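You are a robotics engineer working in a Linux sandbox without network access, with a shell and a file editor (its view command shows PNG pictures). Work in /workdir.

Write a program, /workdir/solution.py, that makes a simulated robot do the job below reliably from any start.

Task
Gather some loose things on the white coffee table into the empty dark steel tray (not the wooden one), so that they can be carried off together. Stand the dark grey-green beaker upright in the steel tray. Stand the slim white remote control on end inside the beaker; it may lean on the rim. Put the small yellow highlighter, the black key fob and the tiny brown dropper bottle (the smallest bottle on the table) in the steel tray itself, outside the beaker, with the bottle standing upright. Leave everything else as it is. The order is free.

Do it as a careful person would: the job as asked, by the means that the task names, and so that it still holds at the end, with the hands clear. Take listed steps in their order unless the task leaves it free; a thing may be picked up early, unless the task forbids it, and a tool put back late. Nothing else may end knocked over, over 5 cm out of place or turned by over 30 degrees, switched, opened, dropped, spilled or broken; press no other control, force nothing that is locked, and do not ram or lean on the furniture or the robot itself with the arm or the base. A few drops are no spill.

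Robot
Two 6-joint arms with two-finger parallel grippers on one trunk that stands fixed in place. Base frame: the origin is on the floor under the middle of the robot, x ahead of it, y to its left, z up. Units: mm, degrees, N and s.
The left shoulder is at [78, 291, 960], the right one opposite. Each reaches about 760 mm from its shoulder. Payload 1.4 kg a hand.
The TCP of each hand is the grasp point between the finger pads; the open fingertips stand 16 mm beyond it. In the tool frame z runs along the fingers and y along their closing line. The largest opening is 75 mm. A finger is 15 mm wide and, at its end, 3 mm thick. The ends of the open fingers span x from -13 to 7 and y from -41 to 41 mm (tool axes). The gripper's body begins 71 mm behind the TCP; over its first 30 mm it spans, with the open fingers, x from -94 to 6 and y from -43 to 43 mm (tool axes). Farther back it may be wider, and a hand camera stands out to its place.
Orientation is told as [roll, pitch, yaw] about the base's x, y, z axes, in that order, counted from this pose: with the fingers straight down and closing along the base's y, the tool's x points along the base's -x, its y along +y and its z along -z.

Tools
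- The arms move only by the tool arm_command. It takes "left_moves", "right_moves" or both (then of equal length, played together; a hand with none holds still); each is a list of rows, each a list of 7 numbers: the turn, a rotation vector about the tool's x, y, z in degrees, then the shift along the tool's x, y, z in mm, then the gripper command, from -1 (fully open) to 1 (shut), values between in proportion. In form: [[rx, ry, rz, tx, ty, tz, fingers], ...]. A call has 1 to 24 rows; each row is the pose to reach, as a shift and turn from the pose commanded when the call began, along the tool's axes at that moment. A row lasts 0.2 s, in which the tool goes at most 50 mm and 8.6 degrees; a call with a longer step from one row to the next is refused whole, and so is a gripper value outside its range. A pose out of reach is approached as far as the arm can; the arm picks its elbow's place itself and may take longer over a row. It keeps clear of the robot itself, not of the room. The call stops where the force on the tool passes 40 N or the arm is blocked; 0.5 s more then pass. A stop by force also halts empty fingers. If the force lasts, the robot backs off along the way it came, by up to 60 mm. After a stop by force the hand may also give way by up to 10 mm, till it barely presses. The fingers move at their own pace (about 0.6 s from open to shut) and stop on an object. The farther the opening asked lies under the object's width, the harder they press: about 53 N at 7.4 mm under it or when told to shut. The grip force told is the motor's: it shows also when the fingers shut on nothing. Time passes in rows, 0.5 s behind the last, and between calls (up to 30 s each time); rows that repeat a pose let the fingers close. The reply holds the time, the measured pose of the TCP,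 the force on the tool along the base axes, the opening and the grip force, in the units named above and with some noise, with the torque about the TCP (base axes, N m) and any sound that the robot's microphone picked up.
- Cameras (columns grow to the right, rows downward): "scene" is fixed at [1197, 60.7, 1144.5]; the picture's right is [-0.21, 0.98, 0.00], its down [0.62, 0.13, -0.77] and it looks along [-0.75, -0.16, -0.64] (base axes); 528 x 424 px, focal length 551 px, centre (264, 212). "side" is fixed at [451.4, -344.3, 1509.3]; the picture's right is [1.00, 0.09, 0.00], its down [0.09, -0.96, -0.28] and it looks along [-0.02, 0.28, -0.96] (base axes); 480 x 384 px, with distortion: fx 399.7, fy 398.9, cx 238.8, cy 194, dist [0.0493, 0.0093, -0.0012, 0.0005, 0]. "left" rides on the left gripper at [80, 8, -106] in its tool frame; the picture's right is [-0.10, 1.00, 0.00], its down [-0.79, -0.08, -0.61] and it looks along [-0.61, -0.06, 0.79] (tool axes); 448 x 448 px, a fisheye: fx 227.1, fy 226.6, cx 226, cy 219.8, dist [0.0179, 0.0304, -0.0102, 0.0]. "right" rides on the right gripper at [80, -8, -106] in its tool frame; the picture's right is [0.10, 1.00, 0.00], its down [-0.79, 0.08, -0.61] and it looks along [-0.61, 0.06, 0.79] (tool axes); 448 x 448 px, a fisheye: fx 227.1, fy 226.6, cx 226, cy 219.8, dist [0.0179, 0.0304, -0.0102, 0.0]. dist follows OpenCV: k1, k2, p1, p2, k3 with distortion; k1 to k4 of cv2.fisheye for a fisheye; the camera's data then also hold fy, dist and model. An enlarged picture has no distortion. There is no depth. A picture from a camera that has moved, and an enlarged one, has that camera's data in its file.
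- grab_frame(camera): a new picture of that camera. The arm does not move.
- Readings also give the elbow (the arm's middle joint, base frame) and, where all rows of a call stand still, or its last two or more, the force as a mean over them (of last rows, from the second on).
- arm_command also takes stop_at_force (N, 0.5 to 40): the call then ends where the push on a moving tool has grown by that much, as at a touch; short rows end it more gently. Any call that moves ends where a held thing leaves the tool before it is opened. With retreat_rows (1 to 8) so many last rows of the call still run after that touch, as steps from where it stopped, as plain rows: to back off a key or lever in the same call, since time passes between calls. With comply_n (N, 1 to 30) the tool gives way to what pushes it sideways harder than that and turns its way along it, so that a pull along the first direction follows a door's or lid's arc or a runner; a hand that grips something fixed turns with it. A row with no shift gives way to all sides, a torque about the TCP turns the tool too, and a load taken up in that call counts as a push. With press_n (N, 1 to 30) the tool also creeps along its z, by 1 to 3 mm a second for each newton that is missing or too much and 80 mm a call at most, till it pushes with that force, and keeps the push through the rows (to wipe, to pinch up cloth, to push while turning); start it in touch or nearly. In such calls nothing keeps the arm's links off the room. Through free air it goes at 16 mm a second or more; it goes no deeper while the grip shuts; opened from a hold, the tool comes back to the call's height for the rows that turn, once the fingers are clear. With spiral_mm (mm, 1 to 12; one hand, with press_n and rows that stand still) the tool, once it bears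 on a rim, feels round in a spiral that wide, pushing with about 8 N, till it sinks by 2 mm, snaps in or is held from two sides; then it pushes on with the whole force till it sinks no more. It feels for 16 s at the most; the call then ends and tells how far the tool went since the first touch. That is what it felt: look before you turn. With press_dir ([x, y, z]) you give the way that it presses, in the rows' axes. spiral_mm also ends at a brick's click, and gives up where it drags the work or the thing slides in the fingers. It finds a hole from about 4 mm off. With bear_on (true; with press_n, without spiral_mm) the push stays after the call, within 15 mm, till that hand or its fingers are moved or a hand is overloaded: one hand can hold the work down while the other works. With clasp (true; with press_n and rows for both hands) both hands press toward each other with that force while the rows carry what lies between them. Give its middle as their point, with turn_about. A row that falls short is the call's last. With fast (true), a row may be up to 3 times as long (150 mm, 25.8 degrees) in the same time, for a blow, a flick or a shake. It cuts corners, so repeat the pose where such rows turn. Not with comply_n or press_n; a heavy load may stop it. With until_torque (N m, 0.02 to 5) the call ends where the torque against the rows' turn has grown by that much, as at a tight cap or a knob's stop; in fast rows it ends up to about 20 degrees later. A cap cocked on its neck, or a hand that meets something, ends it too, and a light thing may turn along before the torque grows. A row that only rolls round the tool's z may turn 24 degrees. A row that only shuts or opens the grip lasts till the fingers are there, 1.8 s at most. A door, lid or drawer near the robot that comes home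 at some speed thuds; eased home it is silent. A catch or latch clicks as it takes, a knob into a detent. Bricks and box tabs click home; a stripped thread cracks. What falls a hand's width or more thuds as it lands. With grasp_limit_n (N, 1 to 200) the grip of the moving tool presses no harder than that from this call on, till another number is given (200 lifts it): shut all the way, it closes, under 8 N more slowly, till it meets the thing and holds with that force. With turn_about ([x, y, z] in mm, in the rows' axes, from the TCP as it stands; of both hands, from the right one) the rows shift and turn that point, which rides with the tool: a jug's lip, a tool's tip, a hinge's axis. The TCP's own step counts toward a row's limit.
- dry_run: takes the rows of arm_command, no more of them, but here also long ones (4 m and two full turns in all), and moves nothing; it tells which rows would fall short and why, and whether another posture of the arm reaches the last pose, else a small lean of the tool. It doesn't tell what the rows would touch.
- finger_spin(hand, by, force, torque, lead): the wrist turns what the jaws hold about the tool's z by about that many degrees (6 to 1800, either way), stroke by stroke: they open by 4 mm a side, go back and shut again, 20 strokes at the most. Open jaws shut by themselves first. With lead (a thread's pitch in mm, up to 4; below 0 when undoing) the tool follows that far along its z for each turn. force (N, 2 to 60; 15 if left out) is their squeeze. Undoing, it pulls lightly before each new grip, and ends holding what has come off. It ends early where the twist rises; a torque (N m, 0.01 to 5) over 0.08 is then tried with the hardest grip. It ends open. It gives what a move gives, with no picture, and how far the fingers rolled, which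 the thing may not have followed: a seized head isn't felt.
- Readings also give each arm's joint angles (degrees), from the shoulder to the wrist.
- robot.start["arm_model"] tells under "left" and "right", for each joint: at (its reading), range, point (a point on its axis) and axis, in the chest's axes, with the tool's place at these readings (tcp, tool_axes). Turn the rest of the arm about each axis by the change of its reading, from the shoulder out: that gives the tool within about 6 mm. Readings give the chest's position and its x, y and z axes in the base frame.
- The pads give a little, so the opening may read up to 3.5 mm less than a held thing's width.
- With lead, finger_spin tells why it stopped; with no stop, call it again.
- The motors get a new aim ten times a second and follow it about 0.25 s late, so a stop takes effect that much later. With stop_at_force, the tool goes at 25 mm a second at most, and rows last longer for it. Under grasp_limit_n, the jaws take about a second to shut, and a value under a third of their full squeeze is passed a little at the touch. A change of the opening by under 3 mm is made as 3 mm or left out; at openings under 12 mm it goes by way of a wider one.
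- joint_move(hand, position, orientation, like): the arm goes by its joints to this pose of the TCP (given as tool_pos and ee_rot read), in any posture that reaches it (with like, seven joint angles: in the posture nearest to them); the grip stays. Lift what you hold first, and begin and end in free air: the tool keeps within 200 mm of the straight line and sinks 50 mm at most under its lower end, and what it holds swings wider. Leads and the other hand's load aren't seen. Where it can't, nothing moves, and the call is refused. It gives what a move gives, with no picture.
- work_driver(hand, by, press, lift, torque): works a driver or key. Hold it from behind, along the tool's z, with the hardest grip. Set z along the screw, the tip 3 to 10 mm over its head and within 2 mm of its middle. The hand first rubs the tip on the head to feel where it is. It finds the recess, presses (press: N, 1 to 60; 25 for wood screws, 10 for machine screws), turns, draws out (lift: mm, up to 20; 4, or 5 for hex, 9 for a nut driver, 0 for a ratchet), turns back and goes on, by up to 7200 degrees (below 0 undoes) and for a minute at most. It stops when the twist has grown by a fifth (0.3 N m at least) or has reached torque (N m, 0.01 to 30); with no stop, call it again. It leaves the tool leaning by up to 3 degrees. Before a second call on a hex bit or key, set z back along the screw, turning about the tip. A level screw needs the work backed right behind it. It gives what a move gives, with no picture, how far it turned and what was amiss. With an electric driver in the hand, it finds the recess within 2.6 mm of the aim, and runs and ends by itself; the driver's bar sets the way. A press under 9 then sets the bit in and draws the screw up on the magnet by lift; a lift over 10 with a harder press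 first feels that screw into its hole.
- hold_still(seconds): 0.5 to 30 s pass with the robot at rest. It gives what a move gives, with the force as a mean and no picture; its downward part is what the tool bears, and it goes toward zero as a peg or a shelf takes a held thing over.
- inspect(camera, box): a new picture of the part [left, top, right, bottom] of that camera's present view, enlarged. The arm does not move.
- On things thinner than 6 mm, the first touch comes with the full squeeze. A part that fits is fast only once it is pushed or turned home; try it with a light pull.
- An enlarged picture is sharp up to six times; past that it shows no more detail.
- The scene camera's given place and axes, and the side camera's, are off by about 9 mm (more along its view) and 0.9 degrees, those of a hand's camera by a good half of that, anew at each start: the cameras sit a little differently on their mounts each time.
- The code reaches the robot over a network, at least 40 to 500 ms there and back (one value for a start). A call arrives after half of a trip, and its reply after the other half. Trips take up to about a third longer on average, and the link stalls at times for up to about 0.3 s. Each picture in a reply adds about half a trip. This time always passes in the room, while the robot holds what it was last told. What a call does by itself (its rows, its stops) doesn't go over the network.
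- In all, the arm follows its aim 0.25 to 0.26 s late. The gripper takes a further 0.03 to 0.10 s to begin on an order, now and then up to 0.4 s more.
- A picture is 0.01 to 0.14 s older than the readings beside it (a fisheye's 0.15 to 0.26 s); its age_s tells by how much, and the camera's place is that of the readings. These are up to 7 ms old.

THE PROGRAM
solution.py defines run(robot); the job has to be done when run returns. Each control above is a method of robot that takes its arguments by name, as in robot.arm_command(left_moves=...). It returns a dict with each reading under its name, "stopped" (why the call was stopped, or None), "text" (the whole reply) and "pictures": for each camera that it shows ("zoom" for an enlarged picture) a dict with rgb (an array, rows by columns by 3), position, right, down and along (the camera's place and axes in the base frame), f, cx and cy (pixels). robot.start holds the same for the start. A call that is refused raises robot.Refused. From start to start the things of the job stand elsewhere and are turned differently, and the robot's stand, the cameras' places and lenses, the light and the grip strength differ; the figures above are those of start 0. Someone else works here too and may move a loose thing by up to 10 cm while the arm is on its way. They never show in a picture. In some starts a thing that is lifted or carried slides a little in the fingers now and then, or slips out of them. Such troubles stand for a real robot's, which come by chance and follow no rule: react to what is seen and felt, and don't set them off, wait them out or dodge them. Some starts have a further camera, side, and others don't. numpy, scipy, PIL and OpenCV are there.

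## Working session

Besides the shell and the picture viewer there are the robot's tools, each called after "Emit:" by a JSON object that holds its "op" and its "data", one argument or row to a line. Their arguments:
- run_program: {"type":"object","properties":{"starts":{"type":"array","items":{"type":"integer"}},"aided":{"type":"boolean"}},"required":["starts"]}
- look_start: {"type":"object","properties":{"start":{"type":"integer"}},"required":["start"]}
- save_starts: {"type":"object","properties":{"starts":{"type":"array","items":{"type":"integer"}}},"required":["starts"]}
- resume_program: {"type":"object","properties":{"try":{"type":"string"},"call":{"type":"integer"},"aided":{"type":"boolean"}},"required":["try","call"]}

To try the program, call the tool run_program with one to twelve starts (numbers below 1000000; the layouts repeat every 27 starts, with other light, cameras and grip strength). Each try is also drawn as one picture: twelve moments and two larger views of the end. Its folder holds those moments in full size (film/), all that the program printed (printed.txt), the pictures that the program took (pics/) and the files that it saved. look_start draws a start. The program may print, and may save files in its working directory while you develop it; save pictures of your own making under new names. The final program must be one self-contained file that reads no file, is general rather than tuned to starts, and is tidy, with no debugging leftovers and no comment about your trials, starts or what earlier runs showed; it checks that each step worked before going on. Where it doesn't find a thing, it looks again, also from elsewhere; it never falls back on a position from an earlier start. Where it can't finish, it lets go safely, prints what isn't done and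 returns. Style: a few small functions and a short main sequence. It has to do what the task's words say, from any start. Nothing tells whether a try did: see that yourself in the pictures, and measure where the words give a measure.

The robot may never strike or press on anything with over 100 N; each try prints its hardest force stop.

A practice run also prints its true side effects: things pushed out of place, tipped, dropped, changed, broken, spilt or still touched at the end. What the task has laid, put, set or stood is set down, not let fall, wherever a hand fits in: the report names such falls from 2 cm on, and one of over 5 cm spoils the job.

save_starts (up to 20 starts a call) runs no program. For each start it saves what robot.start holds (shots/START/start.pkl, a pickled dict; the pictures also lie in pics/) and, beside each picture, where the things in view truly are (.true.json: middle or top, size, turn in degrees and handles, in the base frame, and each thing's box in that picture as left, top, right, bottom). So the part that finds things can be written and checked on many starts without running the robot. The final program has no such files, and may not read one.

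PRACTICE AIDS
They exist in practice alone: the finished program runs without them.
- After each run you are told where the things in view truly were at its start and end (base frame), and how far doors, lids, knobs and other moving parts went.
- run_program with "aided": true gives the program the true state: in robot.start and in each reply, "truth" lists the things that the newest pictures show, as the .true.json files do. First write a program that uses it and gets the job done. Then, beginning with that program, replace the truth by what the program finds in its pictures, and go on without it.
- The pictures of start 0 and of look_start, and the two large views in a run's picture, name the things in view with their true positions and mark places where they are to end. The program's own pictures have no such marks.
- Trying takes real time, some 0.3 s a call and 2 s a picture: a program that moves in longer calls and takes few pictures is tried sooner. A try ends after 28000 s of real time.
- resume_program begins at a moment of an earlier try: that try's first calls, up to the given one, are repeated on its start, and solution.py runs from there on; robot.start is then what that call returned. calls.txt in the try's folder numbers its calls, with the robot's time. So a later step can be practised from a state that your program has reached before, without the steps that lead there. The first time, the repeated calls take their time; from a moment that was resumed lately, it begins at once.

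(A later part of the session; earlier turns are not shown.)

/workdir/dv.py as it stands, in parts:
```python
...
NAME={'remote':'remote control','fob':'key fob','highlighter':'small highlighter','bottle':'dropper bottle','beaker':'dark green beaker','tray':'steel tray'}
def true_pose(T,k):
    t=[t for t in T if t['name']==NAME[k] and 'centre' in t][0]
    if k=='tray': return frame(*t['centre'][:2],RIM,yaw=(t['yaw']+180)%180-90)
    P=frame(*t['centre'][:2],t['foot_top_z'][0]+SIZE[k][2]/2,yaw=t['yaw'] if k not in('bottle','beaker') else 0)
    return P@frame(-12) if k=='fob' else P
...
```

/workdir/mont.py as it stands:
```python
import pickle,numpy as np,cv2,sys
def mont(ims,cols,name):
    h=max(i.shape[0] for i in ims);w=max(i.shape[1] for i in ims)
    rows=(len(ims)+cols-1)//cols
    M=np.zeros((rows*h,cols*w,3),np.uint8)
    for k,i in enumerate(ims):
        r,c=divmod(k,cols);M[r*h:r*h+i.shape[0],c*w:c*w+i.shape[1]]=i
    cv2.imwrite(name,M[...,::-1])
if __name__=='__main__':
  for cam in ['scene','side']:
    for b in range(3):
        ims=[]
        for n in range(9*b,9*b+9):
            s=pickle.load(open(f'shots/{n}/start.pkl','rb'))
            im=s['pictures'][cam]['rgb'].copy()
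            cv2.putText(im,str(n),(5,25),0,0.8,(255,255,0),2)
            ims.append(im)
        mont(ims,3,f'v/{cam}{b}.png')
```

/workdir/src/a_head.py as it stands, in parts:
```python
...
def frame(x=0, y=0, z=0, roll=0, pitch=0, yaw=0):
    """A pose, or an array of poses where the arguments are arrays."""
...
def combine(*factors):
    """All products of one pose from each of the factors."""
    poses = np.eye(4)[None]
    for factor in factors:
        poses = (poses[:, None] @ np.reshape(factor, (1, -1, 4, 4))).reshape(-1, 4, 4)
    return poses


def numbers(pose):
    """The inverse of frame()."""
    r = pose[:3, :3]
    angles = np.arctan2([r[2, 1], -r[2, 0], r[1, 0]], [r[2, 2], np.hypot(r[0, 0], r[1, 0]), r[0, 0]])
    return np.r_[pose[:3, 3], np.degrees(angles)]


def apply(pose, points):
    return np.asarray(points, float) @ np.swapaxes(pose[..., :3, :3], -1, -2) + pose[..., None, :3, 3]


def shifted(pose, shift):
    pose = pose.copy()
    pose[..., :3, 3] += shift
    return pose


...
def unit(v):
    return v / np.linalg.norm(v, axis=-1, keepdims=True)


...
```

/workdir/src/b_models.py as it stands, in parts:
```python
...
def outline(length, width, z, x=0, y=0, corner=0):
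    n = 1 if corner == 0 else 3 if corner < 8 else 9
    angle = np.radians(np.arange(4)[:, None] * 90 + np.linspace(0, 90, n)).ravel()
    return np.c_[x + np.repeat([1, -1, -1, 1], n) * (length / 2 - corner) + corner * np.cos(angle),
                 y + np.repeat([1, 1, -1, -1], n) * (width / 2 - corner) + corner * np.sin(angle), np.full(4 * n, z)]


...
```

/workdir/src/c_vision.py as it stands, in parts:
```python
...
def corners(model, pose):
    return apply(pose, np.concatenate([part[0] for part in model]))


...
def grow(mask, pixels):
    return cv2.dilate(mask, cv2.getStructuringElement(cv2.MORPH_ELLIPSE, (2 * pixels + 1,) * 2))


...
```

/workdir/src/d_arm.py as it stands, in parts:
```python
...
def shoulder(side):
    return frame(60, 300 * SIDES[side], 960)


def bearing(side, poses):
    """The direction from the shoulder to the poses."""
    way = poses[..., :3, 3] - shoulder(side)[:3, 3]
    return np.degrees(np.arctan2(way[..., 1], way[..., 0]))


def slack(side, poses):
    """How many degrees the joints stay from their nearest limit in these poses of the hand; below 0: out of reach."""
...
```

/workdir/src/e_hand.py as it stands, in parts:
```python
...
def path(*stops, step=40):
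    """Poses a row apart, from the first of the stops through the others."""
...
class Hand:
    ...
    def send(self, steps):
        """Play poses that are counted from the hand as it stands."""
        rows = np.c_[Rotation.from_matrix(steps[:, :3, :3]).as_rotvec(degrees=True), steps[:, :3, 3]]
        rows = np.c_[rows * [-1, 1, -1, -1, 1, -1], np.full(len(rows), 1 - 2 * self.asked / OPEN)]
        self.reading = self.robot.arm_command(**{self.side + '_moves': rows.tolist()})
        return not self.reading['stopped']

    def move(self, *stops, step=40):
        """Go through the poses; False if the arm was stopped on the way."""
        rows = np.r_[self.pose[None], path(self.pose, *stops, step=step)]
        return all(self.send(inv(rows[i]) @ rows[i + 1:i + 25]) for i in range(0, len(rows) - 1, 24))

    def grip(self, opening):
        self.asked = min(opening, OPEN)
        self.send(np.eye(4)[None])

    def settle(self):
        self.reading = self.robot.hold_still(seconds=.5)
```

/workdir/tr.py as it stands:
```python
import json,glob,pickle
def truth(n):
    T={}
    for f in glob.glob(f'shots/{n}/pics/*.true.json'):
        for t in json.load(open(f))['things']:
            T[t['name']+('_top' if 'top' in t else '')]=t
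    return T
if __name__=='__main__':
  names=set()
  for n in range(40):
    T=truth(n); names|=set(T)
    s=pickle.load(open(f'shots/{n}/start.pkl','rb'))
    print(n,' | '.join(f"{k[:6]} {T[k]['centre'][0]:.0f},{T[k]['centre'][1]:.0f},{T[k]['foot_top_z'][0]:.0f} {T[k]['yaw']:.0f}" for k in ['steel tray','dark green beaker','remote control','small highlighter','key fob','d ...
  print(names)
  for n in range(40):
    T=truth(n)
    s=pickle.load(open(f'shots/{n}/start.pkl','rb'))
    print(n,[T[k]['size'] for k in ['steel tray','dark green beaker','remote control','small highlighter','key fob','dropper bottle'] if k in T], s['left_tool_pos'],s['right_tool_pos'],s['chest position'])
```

View /workdir/v/g.png

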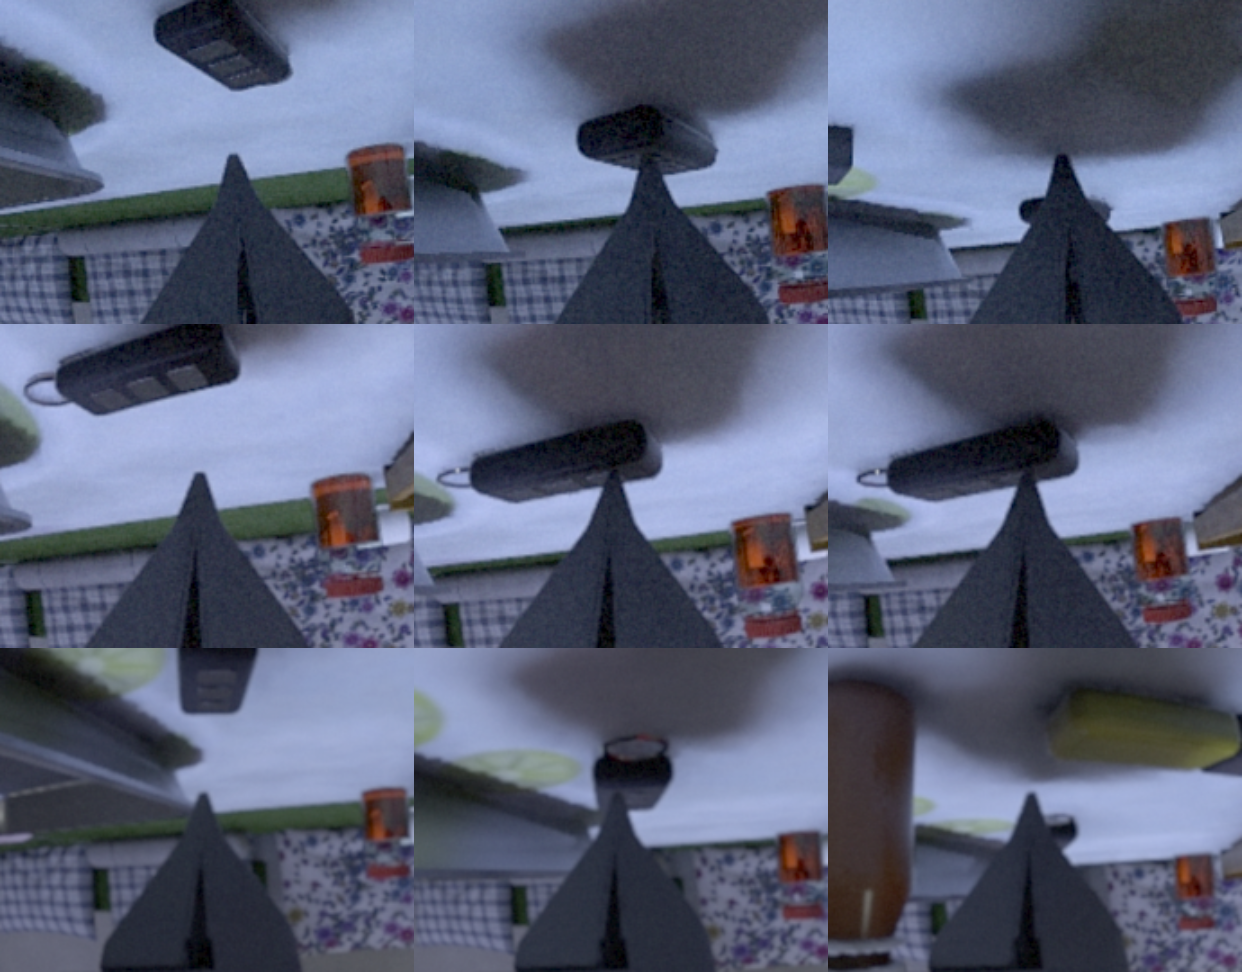

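```bash
cd /workdir
cat > src/f_plan.py <<'EOF'
# ---------------------------------------------------------------- keeping clear of the room

CELL, MAP_CORNER, MAP_CELLS = 2.0, np.array([0, -800]), (800, 500)


def cells(points):
    return np.rint((points[..., :2] - MAP_CORNER) / CELL).astype(np.int32)


def grid(x, y, z, step=12):
    """Points that fill a box with these ranges."""
    axes = [np.linspace(a, b, 1 + int(np.ceil(abs(b - a) / step))) for a, b in (x, y, z)]
    return np.stack(np.meshgrid(*axes), -1).reshape(-1, 3)


def hand_points(opening):
    """The fingers, and with some room round them the gripper's body, the wrist and the camera."""
    cuts = [(-16, 5, 3), (-8, 12, 4), (0, 20, 6), (10, 30, 8), (20, 39, 11), (30, 48, 15), (42, 60, 20), (57, 100, 28)]
    fingers = np.concatenate([grid((-7, back), (opening / 2, opening / 2 + thick), (z, z), 20)
                              for z, back, thick in cuts])
    return np.r_[fingers, fingers * [1, -1, 1], grid((-12, 100), (-52, 52), (68, 68), 26),
                 grid((-10, 100), (-55, 55), (130, 130), 55), grid((-108, -62), (-32, 32), (97, 143), 23)]


def thing_points(name):
    points = corners(MODEL[name], np.eye(4))
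    return np.unique(np.round(np.r_[points, points * [.5, 1, 1], points * [0, 1, 1]] / 4), axis=0) * 4


class Terrain:
    """The height of everything on the table, seen from above."""

    def __init__(self, world, without=None):
        self.grown = {0: np.full(MAP_CELLS, TABLE, np.float32)}
        for k in np.linspace(0, 1, 13):
            size = np.array(TRAY_RIM) if k == 0 else (1 - k) * np.array([398, 268]) + k * np.array(TRAY_FLOOR)
            self.fill(apply(world['tray'], outline(*size, 0, corner=48 - 26 * k)), RIM + k * (FLOOR - RIM))
        for name in SIZE.keys() & world.keys() - {without}:
            points = corners(MODEL[name], world[name])
            self.fill(points, points[:, 2].max())
        for points in world['clutter']:
            self.fill(points, points[0, 2])

    def fill(self, points, height):
        cv2.fillConvexPoly(self.grown[0], cv2.convexHull(cells(points)), float(height))

    def above(self, points, margin):
        """How high the lowest of the points is over what stands within `margin` of it."""
        if margin not in self.grown:
            self.grown[margin] = grow(self.grown[0], int(margin / CELL))
        at = cells(points).clip(0, np.array(MAP_CELLS[::-1]) - 1)
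        return (points[..., 2] - self.grown[margin][at[..., 1], at[..., 0]]).min(-1)

    def strain(self, points, margins):
        """0 with the widest of the margins round the points, growing as they get less, infinite without any."""
        tight = sum(self.above(points, margin) < -2.5 for margin in margins)
        return np.where(tight < len(margins), tight ** 2, np.inf)


# ---------------------------------------------------------------- choosing a grasp and a place

Plan = namedtuple('Plan', 'side grasp goal opening cost')


def stretch(side, poses):
    """The cost of coming near the joints' limits."""
    room = slack(side, poses)
    return np.where(room > 1.5, np.maximum(8 - room, 0) ** 2 / 8, np.inf)


def ground(world, pose):
    return FLOOR if (abs((inv(world['tray']) @ pose)[:2, 3]) < np.array(TRAY_RIM) / 2 - 15).all() else TABLE


def level(pose):
    """An upright frame at a lying thing's middle, with x along it."""
    return frame(*pose[:3, 3], yaw=np.degrees(np.arctan2(pose[1, 0], pose[0, 0])))


def grasps(world, name, by_end=False):
    """Poses of the hand on the thing, their costs and the opening to come with."""
    pose = world[name]
    turns, pitches = frame(yaw=np.arange(0, 360, 15)), np.arange(-45, 26, 5)
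    if name == 'beaker':
        walls = frame(0, [39.5, -39.5], 54, [-5, 5])
        poses, opening = combine(pose, turns, walls, frame(pitch=pitches[:10]), frame(-8, 0, -4)), 40
        return poses, (1 - poses[:, 2, 2]) * 6, opening
    if name == 'bottle':
        poses, opening = combine(pose, turns, frame(pitch=pitches), frame(-4, 0, 4)), 56
        return poses, (1 - poses[:, 2, 2]) * 6, opening
    along, pitches = ([50], [10, 15, 20, 25]) if by_end else ([0, -12, 12], pitches)
    poses = combine(level(pose), frame(yaw=[0, 180]), frame(along), frame(pitch=pitches), frame(-2, 0, 9))
    poses[:, 2, 3] += ground(world, pose) + 1 - apply(poses, [[-7, 0, -16], [5, 0, -16]])[..., 2].min(1)
    cost = 0 * poses[:, 0, 0] if by_end else (1 - poses[:, 2, 2]) * 6 + gap(poses, pose) / 15
    return poses, cost, SIZE[name][1] + 24


def choose(world, name, side, options, goals, goal_costs, margins=(4, 8, 14)):
    """The cheapest pair of a grasp and a goal for which the hand reaches and fits at both ends, or None."""
    picks, costs, opening = options
    terrain, hand = Terrain(world, name), hand_points(opening)
    costs = costs + stretch(side, picks) + terrain.strain(apply(picks, hand), (2, 6, 10, 16))
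    if name in ('bottle', 'beaker'):
        best = np.argsort(costs)[:60]
    best = np.flatnonzero(np.isfinite(costs))
    holds, costs = inv(world[name]) @ picks[best], costs[best]
    goals, goal_costs = goals[np.isfinite(goal_costs)], goal_costs[np.isfinite(goal_costs)]
    if not len(holds) or not len(goals):
        return None
    totals = np.array([stretch(side, goals @ hold) + cost + goal_costs for hold, cost in zip(holds, costs)])
    order, plan = np.argsort(totals, axis=None)[:np.isfinite(totals).sum()], None
    for start in range(0, len(order), 500):
        i, j = np.unravel_index(order[start:start + 500], totals.shape)
        if plan and plan.cost <= totals[i[0], j[0]]:
            break
        full = totals[i, j] + terrain.strain(apply(goals[j] @ holds[i], hand), margins)
        k = full.argmin()
        if full[k] < (plan.cost if plan else np.inf):
            plan = Plan(side, holds[i[k]], goals[j[k]], opening, full[k])
    return plan


def tray_places(world, name):
    """Poses of the thing on the tray's floor and the cost of their nearness to the wall or to other things."""
    spots = grid((-156, 156), (-96, 96), (0, 0))
    goals = combine(world['tray'], frame(*spots.T), frame(z=FLOOR - RIM + SIZE[name][2] / 2),
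                    frame(yaw=np.arange(0, 360, 20)))
    return goals, Terrain(world, name).strain(apply(goals, thing_points(name)), (6, 12, 20, 28))
EOF
cat > t5.py <<'EOF'
from dv import *
from tr import truth
def world_of(n):
    t=truth(n); T=list(t.values()); w={k:true_pose(T,k) for k in NAME}
    bx,by=w['bottle'][:2,3]; 
    tin=[v for k,v in t.items() if k=='tall red tea tin']
    if tin: bx,by=tin[0]['centre'][0]-87,tin[0]['centre'][1]-195
    w['clutter']=[outline(500,500,500,bx+245,by+115+250),outline(450,450,700,bx+245,by+115+250)]
    return w
if __name__=='__main__':
  for n in map(int,sys.argv[1:]):
    w=world_of(n); s=f'{n}: '; t0=time.time()
    for k,pref in (('bottle',540),('highlighter',520),('fob',480)):
        if gap(w[k],shoulder('left'))>450 and k!='bottle':
            P=w[k]; d=unit(P[:2,3]-[60,300]); P[:2,3]=[60,300]+d*425
            if k=='highlighter': del_fob=w.pop('fob')
        else: del_fob=None
        g,c=tray_places(w,k); c=c+abs(gap(g,shoulder('left'))-pref)/40
        p=choose(w,k,'left',grasps(w,k),g,c)
        if k=='highlighter' and del_fob is not None: w['fob']=del_fob
        if p is None: s+=f'{k} NONE | '; del w[k]; continue
        w[k]=p.goal; H=p.goal@p.grasp
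        s+=f"{k[:3]} {(inv(w['tray'])@p.goal)[:2,3].round()} pitch {numbers(H)[4]:.0f} slack {slack('left',H):.1f} cost {p.cost:.1f} | "
    print(s,round(time.time()-t0))
EOF
python t5.py 10 0 17 12 8 16 1 20 6
```

```text
10: bot [-120.   60.] pitch -40 slack 6.6 cost 2.1 | highlighter NONE | fob NONE |  2
0: bot [-132.   36.] pitch -30 slack 7.7 cost 1.0 | highlighter NONE | fob NONE |  2
17: bot [-132.   36.] pitch -30 slack 7.7 cost 1.0 | hig [-84.  60.] pitch -45 slack 3.7 cost 15.2 | fob NONE |  2
12: bot [-108.   24.] pitch -30 slack 7.8 cost 1.0 | highlighter NONE | fob NONE |  2
8: bot [-96.  60.] pitch -30 slack 7.7 cost 1.0 | hig [-120.   12.] pitch -45 slack 6.6 cost 5.9 | fob NONE |  2
16: bot [-72.  60.] pitch -30 slack 7.6 cost 1.0 | highlighter NONE | fob NONE |  2
1: bot [-132.  -12.] pitch -30 slack 7.8 cost 1.0 | hig [-132.   60.] pitch -20 slack 4.3 cost 13.7 | fob NONE |  2
20: bot [-96.   0.] pitch -30 slack 8.1 cost 1.0 | hig [-120.   72.] pitch -15 slack 6.6 cost 6.5 | fob NONE |  2
6: bot [96. 48.] pitch -30 slack 7.9 cost 1.0 | hig [ 36. -36.] pitch -30 slack 7.3 cost 1.3 | fob [-60. -48.] pitch -15 slack 12.2 cost 1.2 |  2
```

```bash
cd /workdir && cat > solution.py <<'EOF'
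import sys; sys.path.insert(0,'/workdir')
from dv import *
def run(robot):
    sys.stdout=open('out.txt','w')
    T=robot.start['truth']; P=true_pose(T,'fob')
    g=Hand(robot,'right'); g.grip(0)
    for pitch,spin in ((30,0),(45,0),(55,0),(62,0),(30,0)):
        base=frame(60,-300,0,0,0,-27)@frame(500,0,0,0,-pitch)@frame(yaw=spin)
        low=min(apply(base,[[-7,0,-16]])[0,2],apply(base,[[-85,0,121]])[0,2]-20)
        G=shifted(base,[0,0,TABLE-low])
        g.move(shifted(g.pose,[0,0,max(0,600-g.pose[2,3])]),shifted(G,[0,0,130]),shifted(G,[0,0,50])); g.move(shifted(G,[0,0,20]),step=10)
        zs=[]
        for i in range(14):
            z0=g.pose[2,3]; g.send((inv(g.pose)@shifted(g.pose,[0,0,-3]))[None]); zs.append(g.pose[2,3]-z0)
            if len(zs)>2 and sum(zs[-3:])>-3: break
        print(pitch,spin,numbers(g.pose),'tip z %.1f cam centre z %.1f'%tuple(apply(g.pose,[[-7,0,-16],[-85,0,121]])[:,2]),np.array(zs))
        robot.grab_frame(camera='right')
    g.move(shifted(g.pose,[0,0,200]))
    h=Hand(robot,'left'); S=shoulder('left')
    def rep(tag):
        print(tag,numbers(h.pose),'tip r %.0f z %.0f'%(np.hypot(*(tip(h.pose)-S[:3,3])[:2]),tip(h.pose)[2]),'q2',h.reading['left_joint angles'][1],'F',h.reading['left_contact_force'],h.reading['stopped'] or '')
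    C=np.array([-7,-40,-16]); tip=lambda H: apply(H,[C])[0]
    o=apply(P,grid((-18,18),(0,0),(7.5,7.5))); rr=np.hypot(o[:,0]-60,o[:,1]-300); spot=o[rr.argmin()]
    az=bearing('left',frame(*spot)); print('spot',spot,rr.min(),numbers(P))
    G=frame(*spot,0,-52,az)@frame(yaw=-38)@frame(*-C); print('slack',slack('left',G),apply(G,[C*[1,-1,1],[-85,0,121]]))
    h.move(shifted(h.pose,[0,0,max(0,620-h.pose[2,3])]),shifted(G,[0,0,130]),shifted(G,[0,0,35])); rep('hover')
    h.settle(); robot.grab_frame(camera='left')
    h.move(shifted(G,[0,0,-8]),step=8); rep('touch')
    out=np.array([np.cos(np.radians(az)),np.sin(np.radians(az)),0])
    robot.grab_frame(camera='left')
    for i in range(3):
        h.move(shifted(h.pose,-25*out+[0,0,-6*(i==0)]),step=8); rep('drag')
    robot.grab_frame(camera='left')
    h.move(shifted(h.pose,[0,0,80])); rep('up')
    r=robot.grab_frame(camera='left')
    print('after',numbers(true_pose(r['truth'],'fob')))
    sys.stdout.flush()
EOF
```

```text
(no output)
```

Emit:
{"op": "run_program", "data": {
  "starts": [9],
  "aided": true
}}

```text
start 9: the program ran to its end; ended at 81 s after 75 calls; force stops 3, the hardest at 51 N; side effects: red tin is still touched; picture: runs/008_start9/film.png
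truly, at the start (base frame, mm): dark green beaker middle [507.0, -287.0, 479.0], turned 89.0 degrees; steel tray top [490.0, -90.0, 427.0], turned -90.0 degrees; remote control middle [378.0, -354.0, 433.0], turned 65.0 degrees; tea cup top [507.0, -287.0, 430.0], turned 89.0 degrees; small highlighter middle [445.0, 104.0, 431.0], turned 33.0 degrees; key fob middle [648.0, 141.0, 432.0], turned 11.0 degrees; dropper bottle middle [330.0, 140.0, 459.0], turned -90.0 degrees; lid middle [330.0, 140.0, 488.0], turned -90.0 degrees; tall red tea tin lid middle [417.0, 335.0, 667.0], turned -92.0 degrees; tall red tea tin middle [417.0, 335.0, 569.0], turned -92.0 degrees; round red tea caddy lid middle [586.0, 324.0, 634.0], turned -90.0 degrees; steel tray middle [490.0, -90.0, 449.0], turned -90.0 degrees; round red tea caddy middle [586.0, 324.0, 548.0], turned -90.0 degrees; orange tea tin lid middle [414.0, 429.0, 630.0], turned -92.0 degrees; slim red tea caddy lid middle [539.0, 412.0, 614.0], turned -90.0 degrees; orange tea tin middle [414.0, 429.0, 548.0], turned -92.0 degrees
truly, at the end (base frame, mm): dark green beaker middle [507.0, -287.0, 479.0], turned 89.0 degrees; steel tray top [490.0, -90.0, 427.0], turned -90.0 degrees; remote control middle [378.0, -354.0, 433.0], turned 65.0 degrees; tea cup top [507.0, -287.0, 430.0], turned 89.0 degrees; small highlighter middle [445.0, 104.0, 431.0], turned 33.0 degrees; key fob middle [648.0, 141.0, 432.0], turned 11.0 degrees; dropper bottle middle [330.0, 140.0, 459.0], turned -90.0 degrees; round red tea caddy middle [586.0, 324.0, 548.0], turned -90.0 degrees; round red tea caddy lid middle [586.0, 324.0, 634.0], turned -90.0 degrees; tall red tea tin middle [413.0, 343.0, 569.0], turned -92.0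 degrees; lid middle [330.0, 140.0, 488.0], turned -90.0 degrees; slim red tea caddy middle [539.0, 412.0, 537.0], turned -90.0 degrees; slim red tea caddy lid middle [539.0, 412.0, 614.0], turned -90.0 degrees; tall red tea tin lid middle [413.0, 343.0, 667.0], turned -92.0 degrees; orange tea tin middle [413.0, 433.0, 548.0], turned -92.0 degrees; navy box middle [777.0, 344.0, 480.0], turned -80.0 degrees
```

```bash
cd /workdir && cat runs/008_start*/out.txt; python -c "
from mont import *
import glob
ims=[]
for f in sorted(glob.glob(f'runs/008_start9/pics/*right.png'))[1:6]+sorted(glob.glob(f'runs/008_start9/pics/*left.png'))[1:4]:
        im=cv2.imread(f)[...,::-1]; ims.append(cv2.resize((255*(im[110:290,110:340]/255)**.6).astype(np.uint8),None,fx=1.3,fy=1.3))
mont(ims,4,'v/g.png')"
```

```text
30 0 [ 506.  -528.8  444.7    0.1  -28.7  -27.3] tip z 427.3 cam centre z 510.0 [-3.3 -2.4 -4.1 -2.4 -4.  -1.4 -0.6 -0.3]
45 0 [ 506.7 -528.5  447.4   -0.2  -43.2  -26.8] tip z 430.9 cam centre z 477.4 [-2.5 -3.2 -3.5 -2.6 -2.5 -0.5 -0.6  1.8]
55 0 [ 504.9 -527.1  447.5   -0.3  -56.3  -26.8] tip z 432.8 cam centre z 443.9 [-3.9 -2.4 -3.2 -3.3 -2.2 -2.3 -0.2  1.2]
62 0 [ 508.8 -528.2  446.6   -0.2  -58.2  -26.8] tip z 432.2 cam centre z 438.1 [-3.8 -2.3 -3.1 -3.1 -3.4 -2.2 -3.5 -3.  -2.4 -2.4 -4.  -3.1  0.5 -0.4]
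30 0 [ 506.8 -527.3  444.6    0.1  -28.5  -26.9] tip z 427.2 cam centre z 510.4 [-4.4 -2.2 -3.2 -3.1 -2.6 -2.6 -0.8 -0.3 -0.4]
spot [618.6 135.3 440. ] 582.3345351117849 [636.2 138.7 432.5   0.   -0.   11. ]
slack 0.7443536460852904 [[665.5 187.2 478.8]
 [515.7 248.5 495.3]]
hover [635.8 157.2 515.1  39.2 -38.7 -68.5] tip r 587 z 481 q2 104.8 F [-8.8, 2.6, 9.2] 
touch [632.7 158.7 475.   38.7 -38.7 -68.6] tip r 584 z 441 q2 117.0 F [-4.5, 1.0, 6.7] 
drag [615.5 164.  474.3  40.7 -39.9 -69.9] tip r 567 z 440 q2 113.1 F [4.4, -1.9, -3.6] 
drag [575.6 175.5 459.4  37.3 -38.  -67.9] tip r 523 z 426 q2 109.9 F [4.1, -1.1, -8.4] 
drag [554.1 180.2 462.   37.4 -38.5 -68.4] tip r 501 z 429 q2 107.4 F [4.7, -2.6, -8.6] 
up [549.1 181.9 537.9  36.2 -37.9 -67.4] tip r 495 z 505 q2 89.1 F [2.5, -1.2, -4.6] 
after [636.2 138.7 432.5   0.   -0.   11. ]
```

View /workdir/v/g.png

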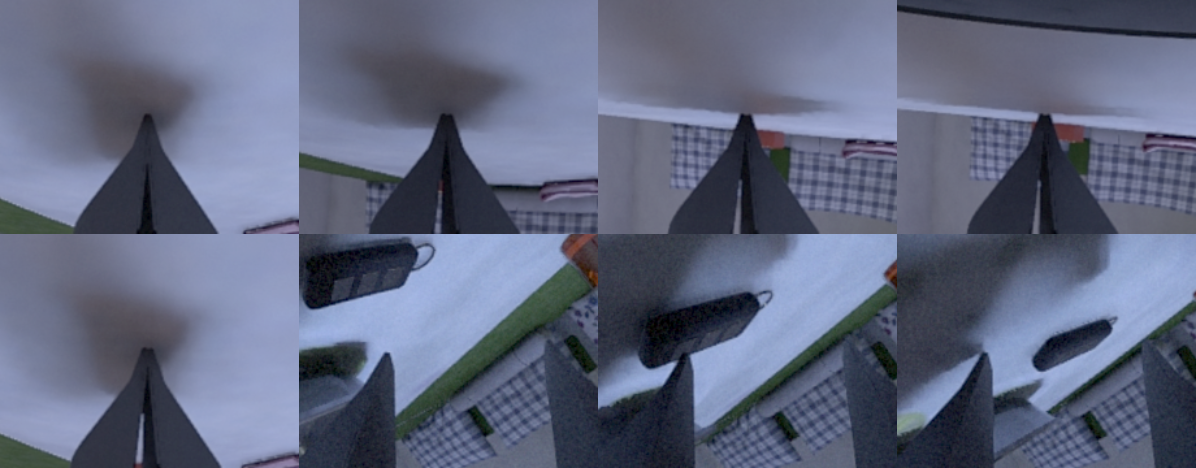

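```bash
cd /workdir && grep -n -i -E "stop|force" runs/008_start9/calls.txt | cut -c1-260 | head; sed -n 8,14p runs/008_start9/calls.txt | cut -c1-200; python -c "
from dv import *
H=frame(549.1,181.9,537.9,36.2,-37.9,-67.4); print(apply(H,[[-85,8,121],[-80,8,106],[0,43,100],[44,0,166]]))
H=frame(554.1,180.2,462,37.4,-38.5,-68.4); print(apply(H,[[-85,8,121],[-80,8,106],[0,43,100],[44,0,166]]))
for p in (45,55,58,62): print(p,slack('right',frame(506,-528,447,0,-p,-27)))
"; ls runs/008_start9/film
```

```text
8 10.2 s arm_command
9 11.0 s arm_command
10 11.9 s arm_command
11 12.7 s arm_command
12 12.9 s grab_frame
13 15.7 s arm_command
14 17.0 s arm_command
[[439.1 276.9 566.5]
 [451.7 269.8 560. ]
 [501.6 232.7 621.6]
 [440.3 188.1 670.6]]
[[444.  275.8 488.1]
 [456.7 268.6 481.9]
 [505.2 231.5 544.6]
 [442.8 187.4 592.6]]
45 11.244093853320564
55 6.930520315819162
58 5.100431914774955
62 2.3095426245573627
00_0s.png
01_6s.png
02_17s.png
03_22s.png
04_28s.png
05_40s.png
06_45s.png
07_55s.png
08_61s.png
09_67s.png
10_78s.png
11_81s.png
```

View /workdir/runs/008_start9/film.png

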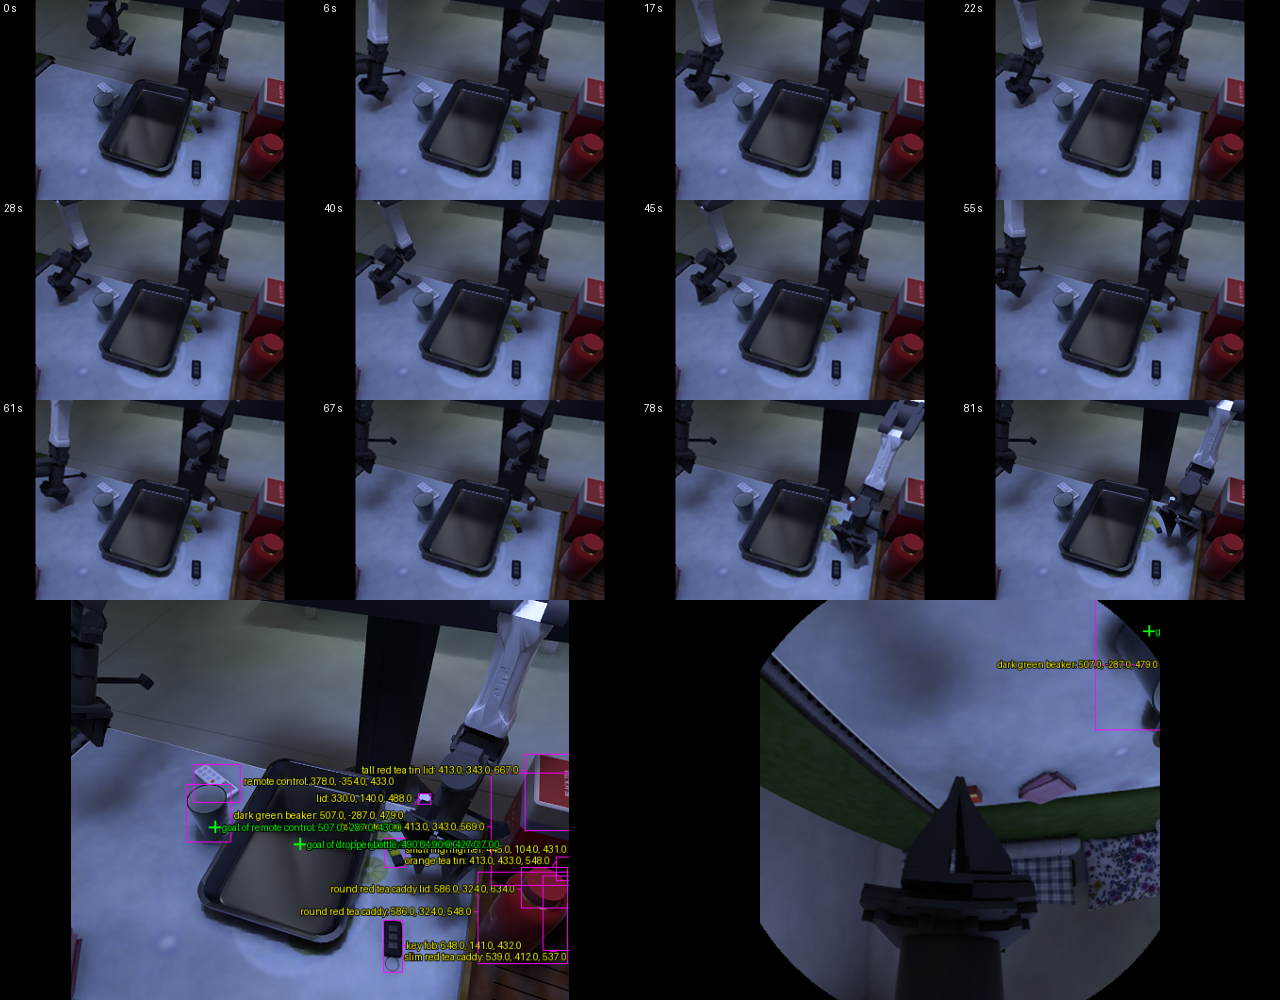

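```bash
cd /workdir
cat > solution.py <<'EOF'
import sys; sys.path.insert(0,'/workdir')
from dv import *
def run(robot):
    sys.stdout=open('out.txt','w')
    T=robot.start['truth']; P=true_pose(T,'fob')
    h=Hand(robot,'left'); S=shoulder('left')
    def rep(tag):
        print(tag,numbers(h.pose),'tip r %.0f z %.1f'%(np.hypot(*(tip(h.pose)-S[:3,3])[:2]),tip(h.pose)[2]),'q2',h.reading['left_joint angles'][1],'F',h.reading['left_contact_force'],h.reading['stopped'] or '')
    C=np.array([-7,-37.5,-16]); tip=lambda H: apply(H,[C])[0]
    o=apply(P,grid((-18,18),(0,0),(7.5,7.5))); rr=np.hypot(o[:,0]-60,o[:,1]-300); spot=o[rr.argmin()]
    az=bearing('left',frame(*spot)); print('spot',spot,rr.min(),numbers(P))
    Gs=combine(frame(*spot),frame(yaw=az+np.arange(-30,31,5)),frame(pitch=[-45,-48,-51]),frame(yaw=3),frame(*-C)); sl=slack('left',Gs); G=Gs[sl.argmax()]
    print('slack',sl.max(),numbers(G),az,apply(G,[C*[1,-1,1],[-85,0,121]]))
    h.move(shifted(h.pose,[0,0,max(0,620-h.pose[2,3])]),shifted(G,[0,0,130]),shifted(G,[0,0,35])); rep('hover')
    h.settle(); robot.grab_frame(camera='left')
    h.move(shifted(G,[0,0,10]),step=8); rep('near')
    out=np.array([np.cos(np.radians(az)),np.sin(np.radians(az)),0])
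    for i in range(6):
        z0=h.pose[2,3]; h.send((inv(h.pose)@shifted(h.pose,[0,0,-3]))[None]); rep('step')
        if z0-h.pose[2,3]<1.2: break
    robot.grab_frame(camera='left')
    for i in range(5):
        h.move(shifted(h.pose,(-8 if i<3 else -20)*out),step=8); rep('drag')
    robot.grab_frame(camera='left')
    h.move(shifted(h.pose,[0,0,80])); rep('up')
    r=robot.grab_frame(camera='left')
    print('after',numbers(true_pose(r['truth'],'fob')))
    sys.stdout.flush()
EOF
```

```text
(no output)
```

Emit:
{"op": "run_program", "data": {
  "starts": [9,17],
  "aided": true
}}

```text
start 9: the program ran to its end; ended at 18 s after 17 calls; force stops 0; side effects: none; picture: runs/009_start9/film.png
truly, at the start (base frame, mm): dark green beaker middle [507.0, -287.0, 479.0], turned 89.0 degrees; steel tray top [490.0, -90.0, 427.0], turned -90.0 degrees; remote control middle [378.0, -354.0, 433.0], turned 65.0 degrees; tea cup top [507.0, -287.0, 430.0], turned 89.0 degrees; small highlighter middle [445.0, 104.0, 431.0], turned 33.0 degrees; key fob middle [648.0, 141.0, 432.0], turned 11.0 degrees; dropper bottle middle [330.0, 140.0, 459.0], turned -90.0 degrees; lid middle [330.0, 140.0, 488.0], turned -90.0 degrees; tall red tea tin lid middle [417.0, 335.0, 667.0], turned -92.0 degrees; tall red tea tin middle [417.0, 335.0, 569.0], turned -92.0 degrees; round red tea caddy lid middle [586.0, 324.0, 634.0], turned -90.0 degrees; steel tray middle [490.0, -90.0, 449.0], turned -90.0 degrees; round red tea caddy middle [586.0, 324.0, 548.0], turned -90.0 degrees; orange tea tin lid middle [414.0, 429.0, 630.0], turned -92.0 degrees; slim red tea caddy lid middle [539.0, 412.0, 614.0], turned -90.0 degrees; orange tea tin middle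 [414.0, 429.0, 548.0], turned -92.0 degrees
truly, at the end (base frame, mm): dark green beaker middle [507.0, -287.0, 479.0], turned 89.0 degrees; steel tray top [490.0, -90.0, 427.0], turned -90.0 degrees; remote control middle [378.0, -354.0, 433.0], turned 65.0 degrees; tea cup top [507.0, -287.0, 430.0], turned 89.0 degrees; small highlighter middle [445.0, 104.0, 431.0], turned 33.0 degrees; key fob middle [648.0, 141.0, 432.0], turned 11.0 degrees; dropper bottle middle [330.0, 140.0, 459.0], turned -90.0 degrees; round red tea caddy middle [586.0, 324.0, 548.0], turned -90.0 degrees; round red tea caddy lid middle [586.0, 324.0, 634.0], turned -90.0 degrees; tall red tea tin middle [417.0, 335.0, 569.0], turned -92.0 degrees; lid middle [330.0, 140.0, 488.0], turned -90.0 degrees; slim red tea caddy middle [539.0, 412.0, 537.0], turned -90.0 degrees; slim red tea caddy lid middle [539.0, 412.0, 614.0], turned -90.0 degrees; tall red tea tin lid middle [417.0, 335.0, 667.0], turned -92.0 degrees; orange tea tin middle [414.0, 429.0, 548.0], turned -92.0 degrees; wooden tea tray middle [613.0, 452.0, 447.0], turned -92.0 degrees

start 17: the program ran to its end; ended at 18 s after 14 calls; force stops 0; side effects: drop bottle/cap on the floor; drop bottle broken; drop bottle/cap was pushed out of place; drop bottle/cap was dropped, not set down; picture: runs/009_start17/film.png
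truly, at the start (base frame, mm): dark green beaker middle [658.0, -367.0, 479.0], turned 168.0 degrees; steel tray top [590.0, -90.0, 427.0], turned -90.0 degrees; remote control middle [499.0, -353.0, 433.0], turned -87.0 degrees; tea cup top [658.0, -367.0, 430.0], turned 168.0 degrees; small highlighter middle [473.0, 206.0, 431.0], turned 52.0 degrees; key fob middle [617.0, 119.0, 432.0], turned 157.0 degrees; dropper bottle middle [430.0, 140.0, 459.0], turned -90.0 degrees; tall red tea tin lid middle [517.0, 335.0, 667.0], turned -92.0 degrees; lid middle [430.0, 140.0, 488.0], turned -90.0 degrees; tall red tea tin middle [517.0, 335.0, 569.0], turned -92.0 degrees; orange tea tin lid middle [514.0, 429.0, 630.0], turned -92.0 degrees; round red tea caddy lid middle [686.0, 324.0, 634.0], turned -90.0 degrees; orange tea tin middle [514.0, 429.0, 548.0], turned -92.0 degrees; slim red tea caddy lid middle [639.0, 412.0, 614.0], turned -90.0 degrees; round red tea caddy middle [686.0, 324.0, 548.0], turned -90.0 degrees; steel tray middle [590.0, -90.0, 449.0], turned -90.0 degrees
truly, at the end (base frame, mm): dark green beaker middle [658.0, -367.0, 479.0], turned 168.0 degrees; steel tray top [590.0, -90.0, 427.0], turned -90.0 degrees; remote control middle [499.0, -353.0, 433.0], turned -87.0 degrees; small highlighter middle [473.0, 206.0, 431.0], turned 52.0 degrees; key fob middle [617.0, 119.0, 432.0], turned 157.0 degrees; dropper bottle middle [6825.0, -15439.0, -59980.0], turned -108.0 degrees; tall red tea tin middle [517.0, 335.0, 569.0], turned -92.0 degrees; tall red tea tin lid middle [517.0, 335.0, 667.0], turned -92.0 degrees; round red tea caddy middle [686.0, 324.0, 548.0], turned -90.0 degrees; round red tea caddy lid middle [686.0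, 324.0, 634.0], turned -90.0 degrees; orange tea tin middle [514.0, 429.0, 548.0], turned -92.0 degrees; slim red tea caddy middle [639.0, 412.0, 537.0], turned -90.0 degrees; slim red tea caddy lid middle [639.0, 412.0, 614.0], turned -90.0 degrees; orange tea tin lid middle [514.0, 429.0, 630.0], turned -92.0 degrees; steel tray middle [590.0, -90.0, 449.0], turned -90.0 degrees; wooden tea tray middle [713.0, 452.0, 447.0], turned -92.0 degrees
```

```bash
cd /workdir && cat runs/009_start*/out.txt; python -c "
from mont import *
import glob
ims=[]
for n in (9,17):
  for f in sorted(glob.glob(f'runs/009_start{n}/pics/*left.png'))[1:4]:
        im=cv2.imread(f)[...,::-1]; ims.append(cv2.resize((255*(im[110:270,110:340]/255)**.6).astype(np.uint8),None,fx=1.6,fy=1.6))
mont(ims,3,'v/g.png')"
```

```text
spot [611.5 121.3 440. ] 579.6936066133946 [628.  114.3 432.5   0.   -0.  157. ]
slack 2.5165410933932932 [598.4 157.8 454.4  -3.3 -47.9  11.5] -17.95016873303315 [[599.7 195.4 437.1]
 [453.3 135.4 472.3]]
hover [600.1 152.7 495.4  -4.7 -48.3  12.2] tip r 583 z 481.6 q2 103.2 F [-8.1, 2.9, 8.9] 
near [624.9 151.6 490.2  -6.6 -51.6  14.1] tip r 608 z 477.5 q2 110.3 F [-4.8, 1.2, 12.2] 
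step [629.  149.5 490.4  -7.4 -52.3  14.7] tip r 613 z 478.1 q2 111.6 F [-1.6, 1.5, 7.7] 
drag [627.9 150.4 494.4  -9.  -53.7  16. ] tip r 612 z 482.9 q2 110.0 F [4.7, -0.8, 5.3] 
drag [622.7 152.2 497.5  -9.5 -54.1  16.4] tip r 606 z 486.2 q2 107.8 F [6.2, -1.8, 3.8] 
drag [615.3 154.5 498.6  -9.3 -53.9  16.3] tip r 598 z 487.2 q2 105.8 F [7.6, -2.1, 1.7] 
drag [594.5 158.8 499.9 -10.4 -53.1  17.7] tip r 578 z 488.9 q2 102.1 F [4.9, -2.0, 4.8] 
drag [574.8 165.1 499.4 -10.3 -52.5  17.5] tip r 557 z 488.3 q2 99.8 F [2.2, -0.9, 8.4] 
up [544.9 177.  543.   -2.8 -47.7  11.3] tip r 523 z 528.3 q2 85.7 F [2.2, 0.1, -3.9] 
after [628.  114.3 432.5   0.   -0.  157. ]
spot [618.6 135.3 440. ] 582.3345351117849 [636.2 138.7 432.5   0.   -0.   11. ]
slack 1.6260385808668971 [604.5 171.4 454.4  -3.3 -47.9  13. ] -16.431498401741027 [[604.8 208.9 437.1]
 [460.1 145.1 472.3]]
hover [607.4 168.1 496.3  -4.5 -48.6  13.8] tip r 586 z 482.4 q2 103.7 F [-8.9, 2.1, 9.2] 
near [604.3 172.2 462.7  -3.1 -47.8  12.7] tip r 582 z 448.1 q2 113.1 F [-8.5, 2.1, 9.3] 
step [605.2 172.1 459.7  -3.2 -47.9  12.8] tip r 583 z 445.2 q2 114.4 F [-7.4, 1.5, 7.3] 
step [604.5 172.3 456.3  -3.1 -47.8  12.7] tip r 582 z 441.7 q2 115.5 F [-7.0, 2.1, 6.5] 
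step [605.5 171.4 454.4  -3.3 -48.   12.8] tip r 583 z 440.0 q2 116.7 F [-9.3, 3.4, 11.3] 
step [605.9 171.5 454.3  -3.3 -48.1  12.9] tip r 584 z 439.9 q2 116.9 F [-5.9, 2.0, 7.5] 
drag [603.3 172.6 454.   -4.4 -49.3  13.7] tip r 581 z 440.2 q2 115.8 F [5.6, -2.4, -5.5] 
drag [596.  174.9 453.7  -4.5 -49.4  13.7] tip r 573 z 439.9 q2 113.8 F [5.4, -0.7, -5.4] 
drag [587.1 177.6 453.7  -4.4 -49.3  13.7] tip r 564 z 439.9 q2 111.9 F [5.4, -1.4, -3.4] 
drag [552.6 188.1 440.8  -2.1 -46.8  11.9] tip r 527 z 425.7 q2 109.7 F [4.2, -0.6, -5.8] 
drag [533.7 193.4 440.5  -1.9 -46.6  11.6] tip r 508 z 425.3 q2 107.7 F [4.2, -0.9, -7.2] 
up [533.3 195.  519.7  -1.7 -46.3  11.6] tip r 507 z 504.4 q2 89.3 F [2.7, -1.4, -6.2] 
after [636.2 138.7 432.5   0.   -0.   11. ]
```

View /workdir/v/g.png

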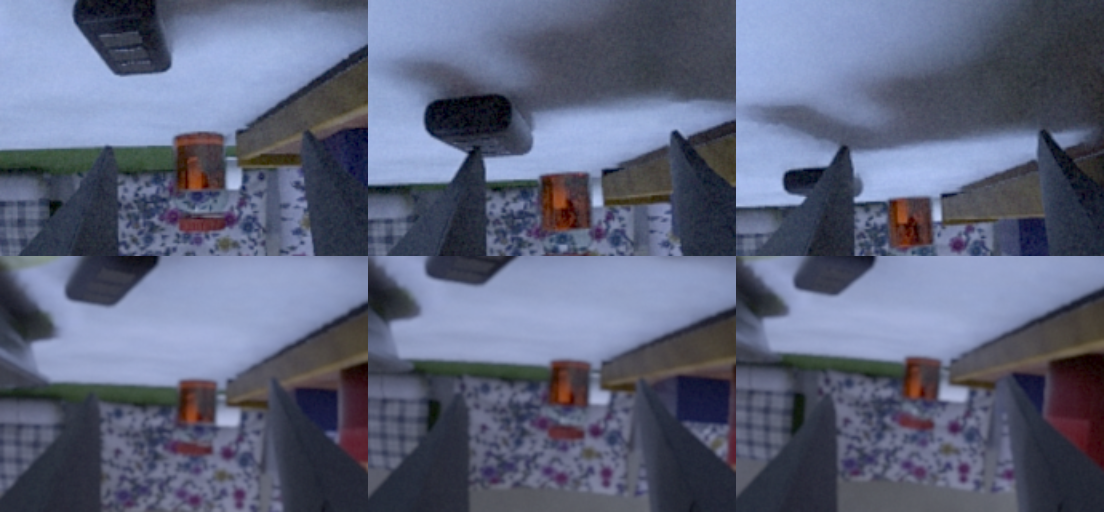

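```bash
cd /workdir && cat > solution.py <<'EOF'
import sys; sys.path.insert(0,'/workdir')
from dv import *
def run(robot):
    sys.stdout=open('out.txt','w')
    T=robot.start['truth']; P=true_pose(T,'fob')
    h=Hand(robot,'left'); S=shoulder('left')
    h.move(shifted(h.pose,[0,0,max(0,620-h.pose[2,3])]))
    for opening,pitch,spin,depth in ((75,48,3,6),(0,48,0,3),(0,45,0,12),(0,45,25,6),(75,45,3,12),(0,35,0,6)):
        h.grip(opening)
        C=np.array([-7,-opening/2,-16]); tip=lambda H: apply(H,[C])[0]
        o=apply(P,grid((-18,18),(0,0),(7.5,7.5))); rr=np.hypot(o[:,0]-60,o[:,1]-300); spot=o[rr.argmin()]
        az=bearing('left',frame(*spot)); out=np.array([np.cos(np.radians(az)),np.sin(np.radians(az)),0])
        G=frame(*spot,0,-pitch,az)@frame(yaw=spin)@frame(*-C)
        if slack('left',G)<-4: continue
        h.move(shifted(G,[0,0,130]),shifted(G,[0,0,35])); h.move(shifted(G,[0,0,12]),step=8)
        zs=[]
        for i in range(8):
            z0=h.pose[2,3]; h.send((inv(h.pose)@shifted(h.pose,[0,0,-3]))[None]); zs.append(h.pose[2,3]-z0)
            if z0-h.pose[2,3]<1.2: break
        a=tip(h.pose); robot.grab_frame(camera='left')
        h.move(shifted(h.pose,-6*out+[0,0,-depth]),shifted(h.pose,-22*out+[0,0,-depth]),step=4)
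        b=tip(h.pose); f=h.reading['left_contact_force']
        h.move(shifted(h.pose,[0,0,80]))
        Q=true_pose(robot.grab_frame(camera='left')['truth'],'fob')
        print(opening,pitch,spin,depth,'spot r %.0f'%rr.min(),'tip-spot',(a-spot)@out.round(3),a[2].round(1),'moved',((b-a)@out).round(1),b[2].round(1),'fob',((Q-P)[:3,3]@out).round(1),f,np.array(zs))
        P=Q
    sys.stdout.flush()
EOF
```

```text
(no output)
```

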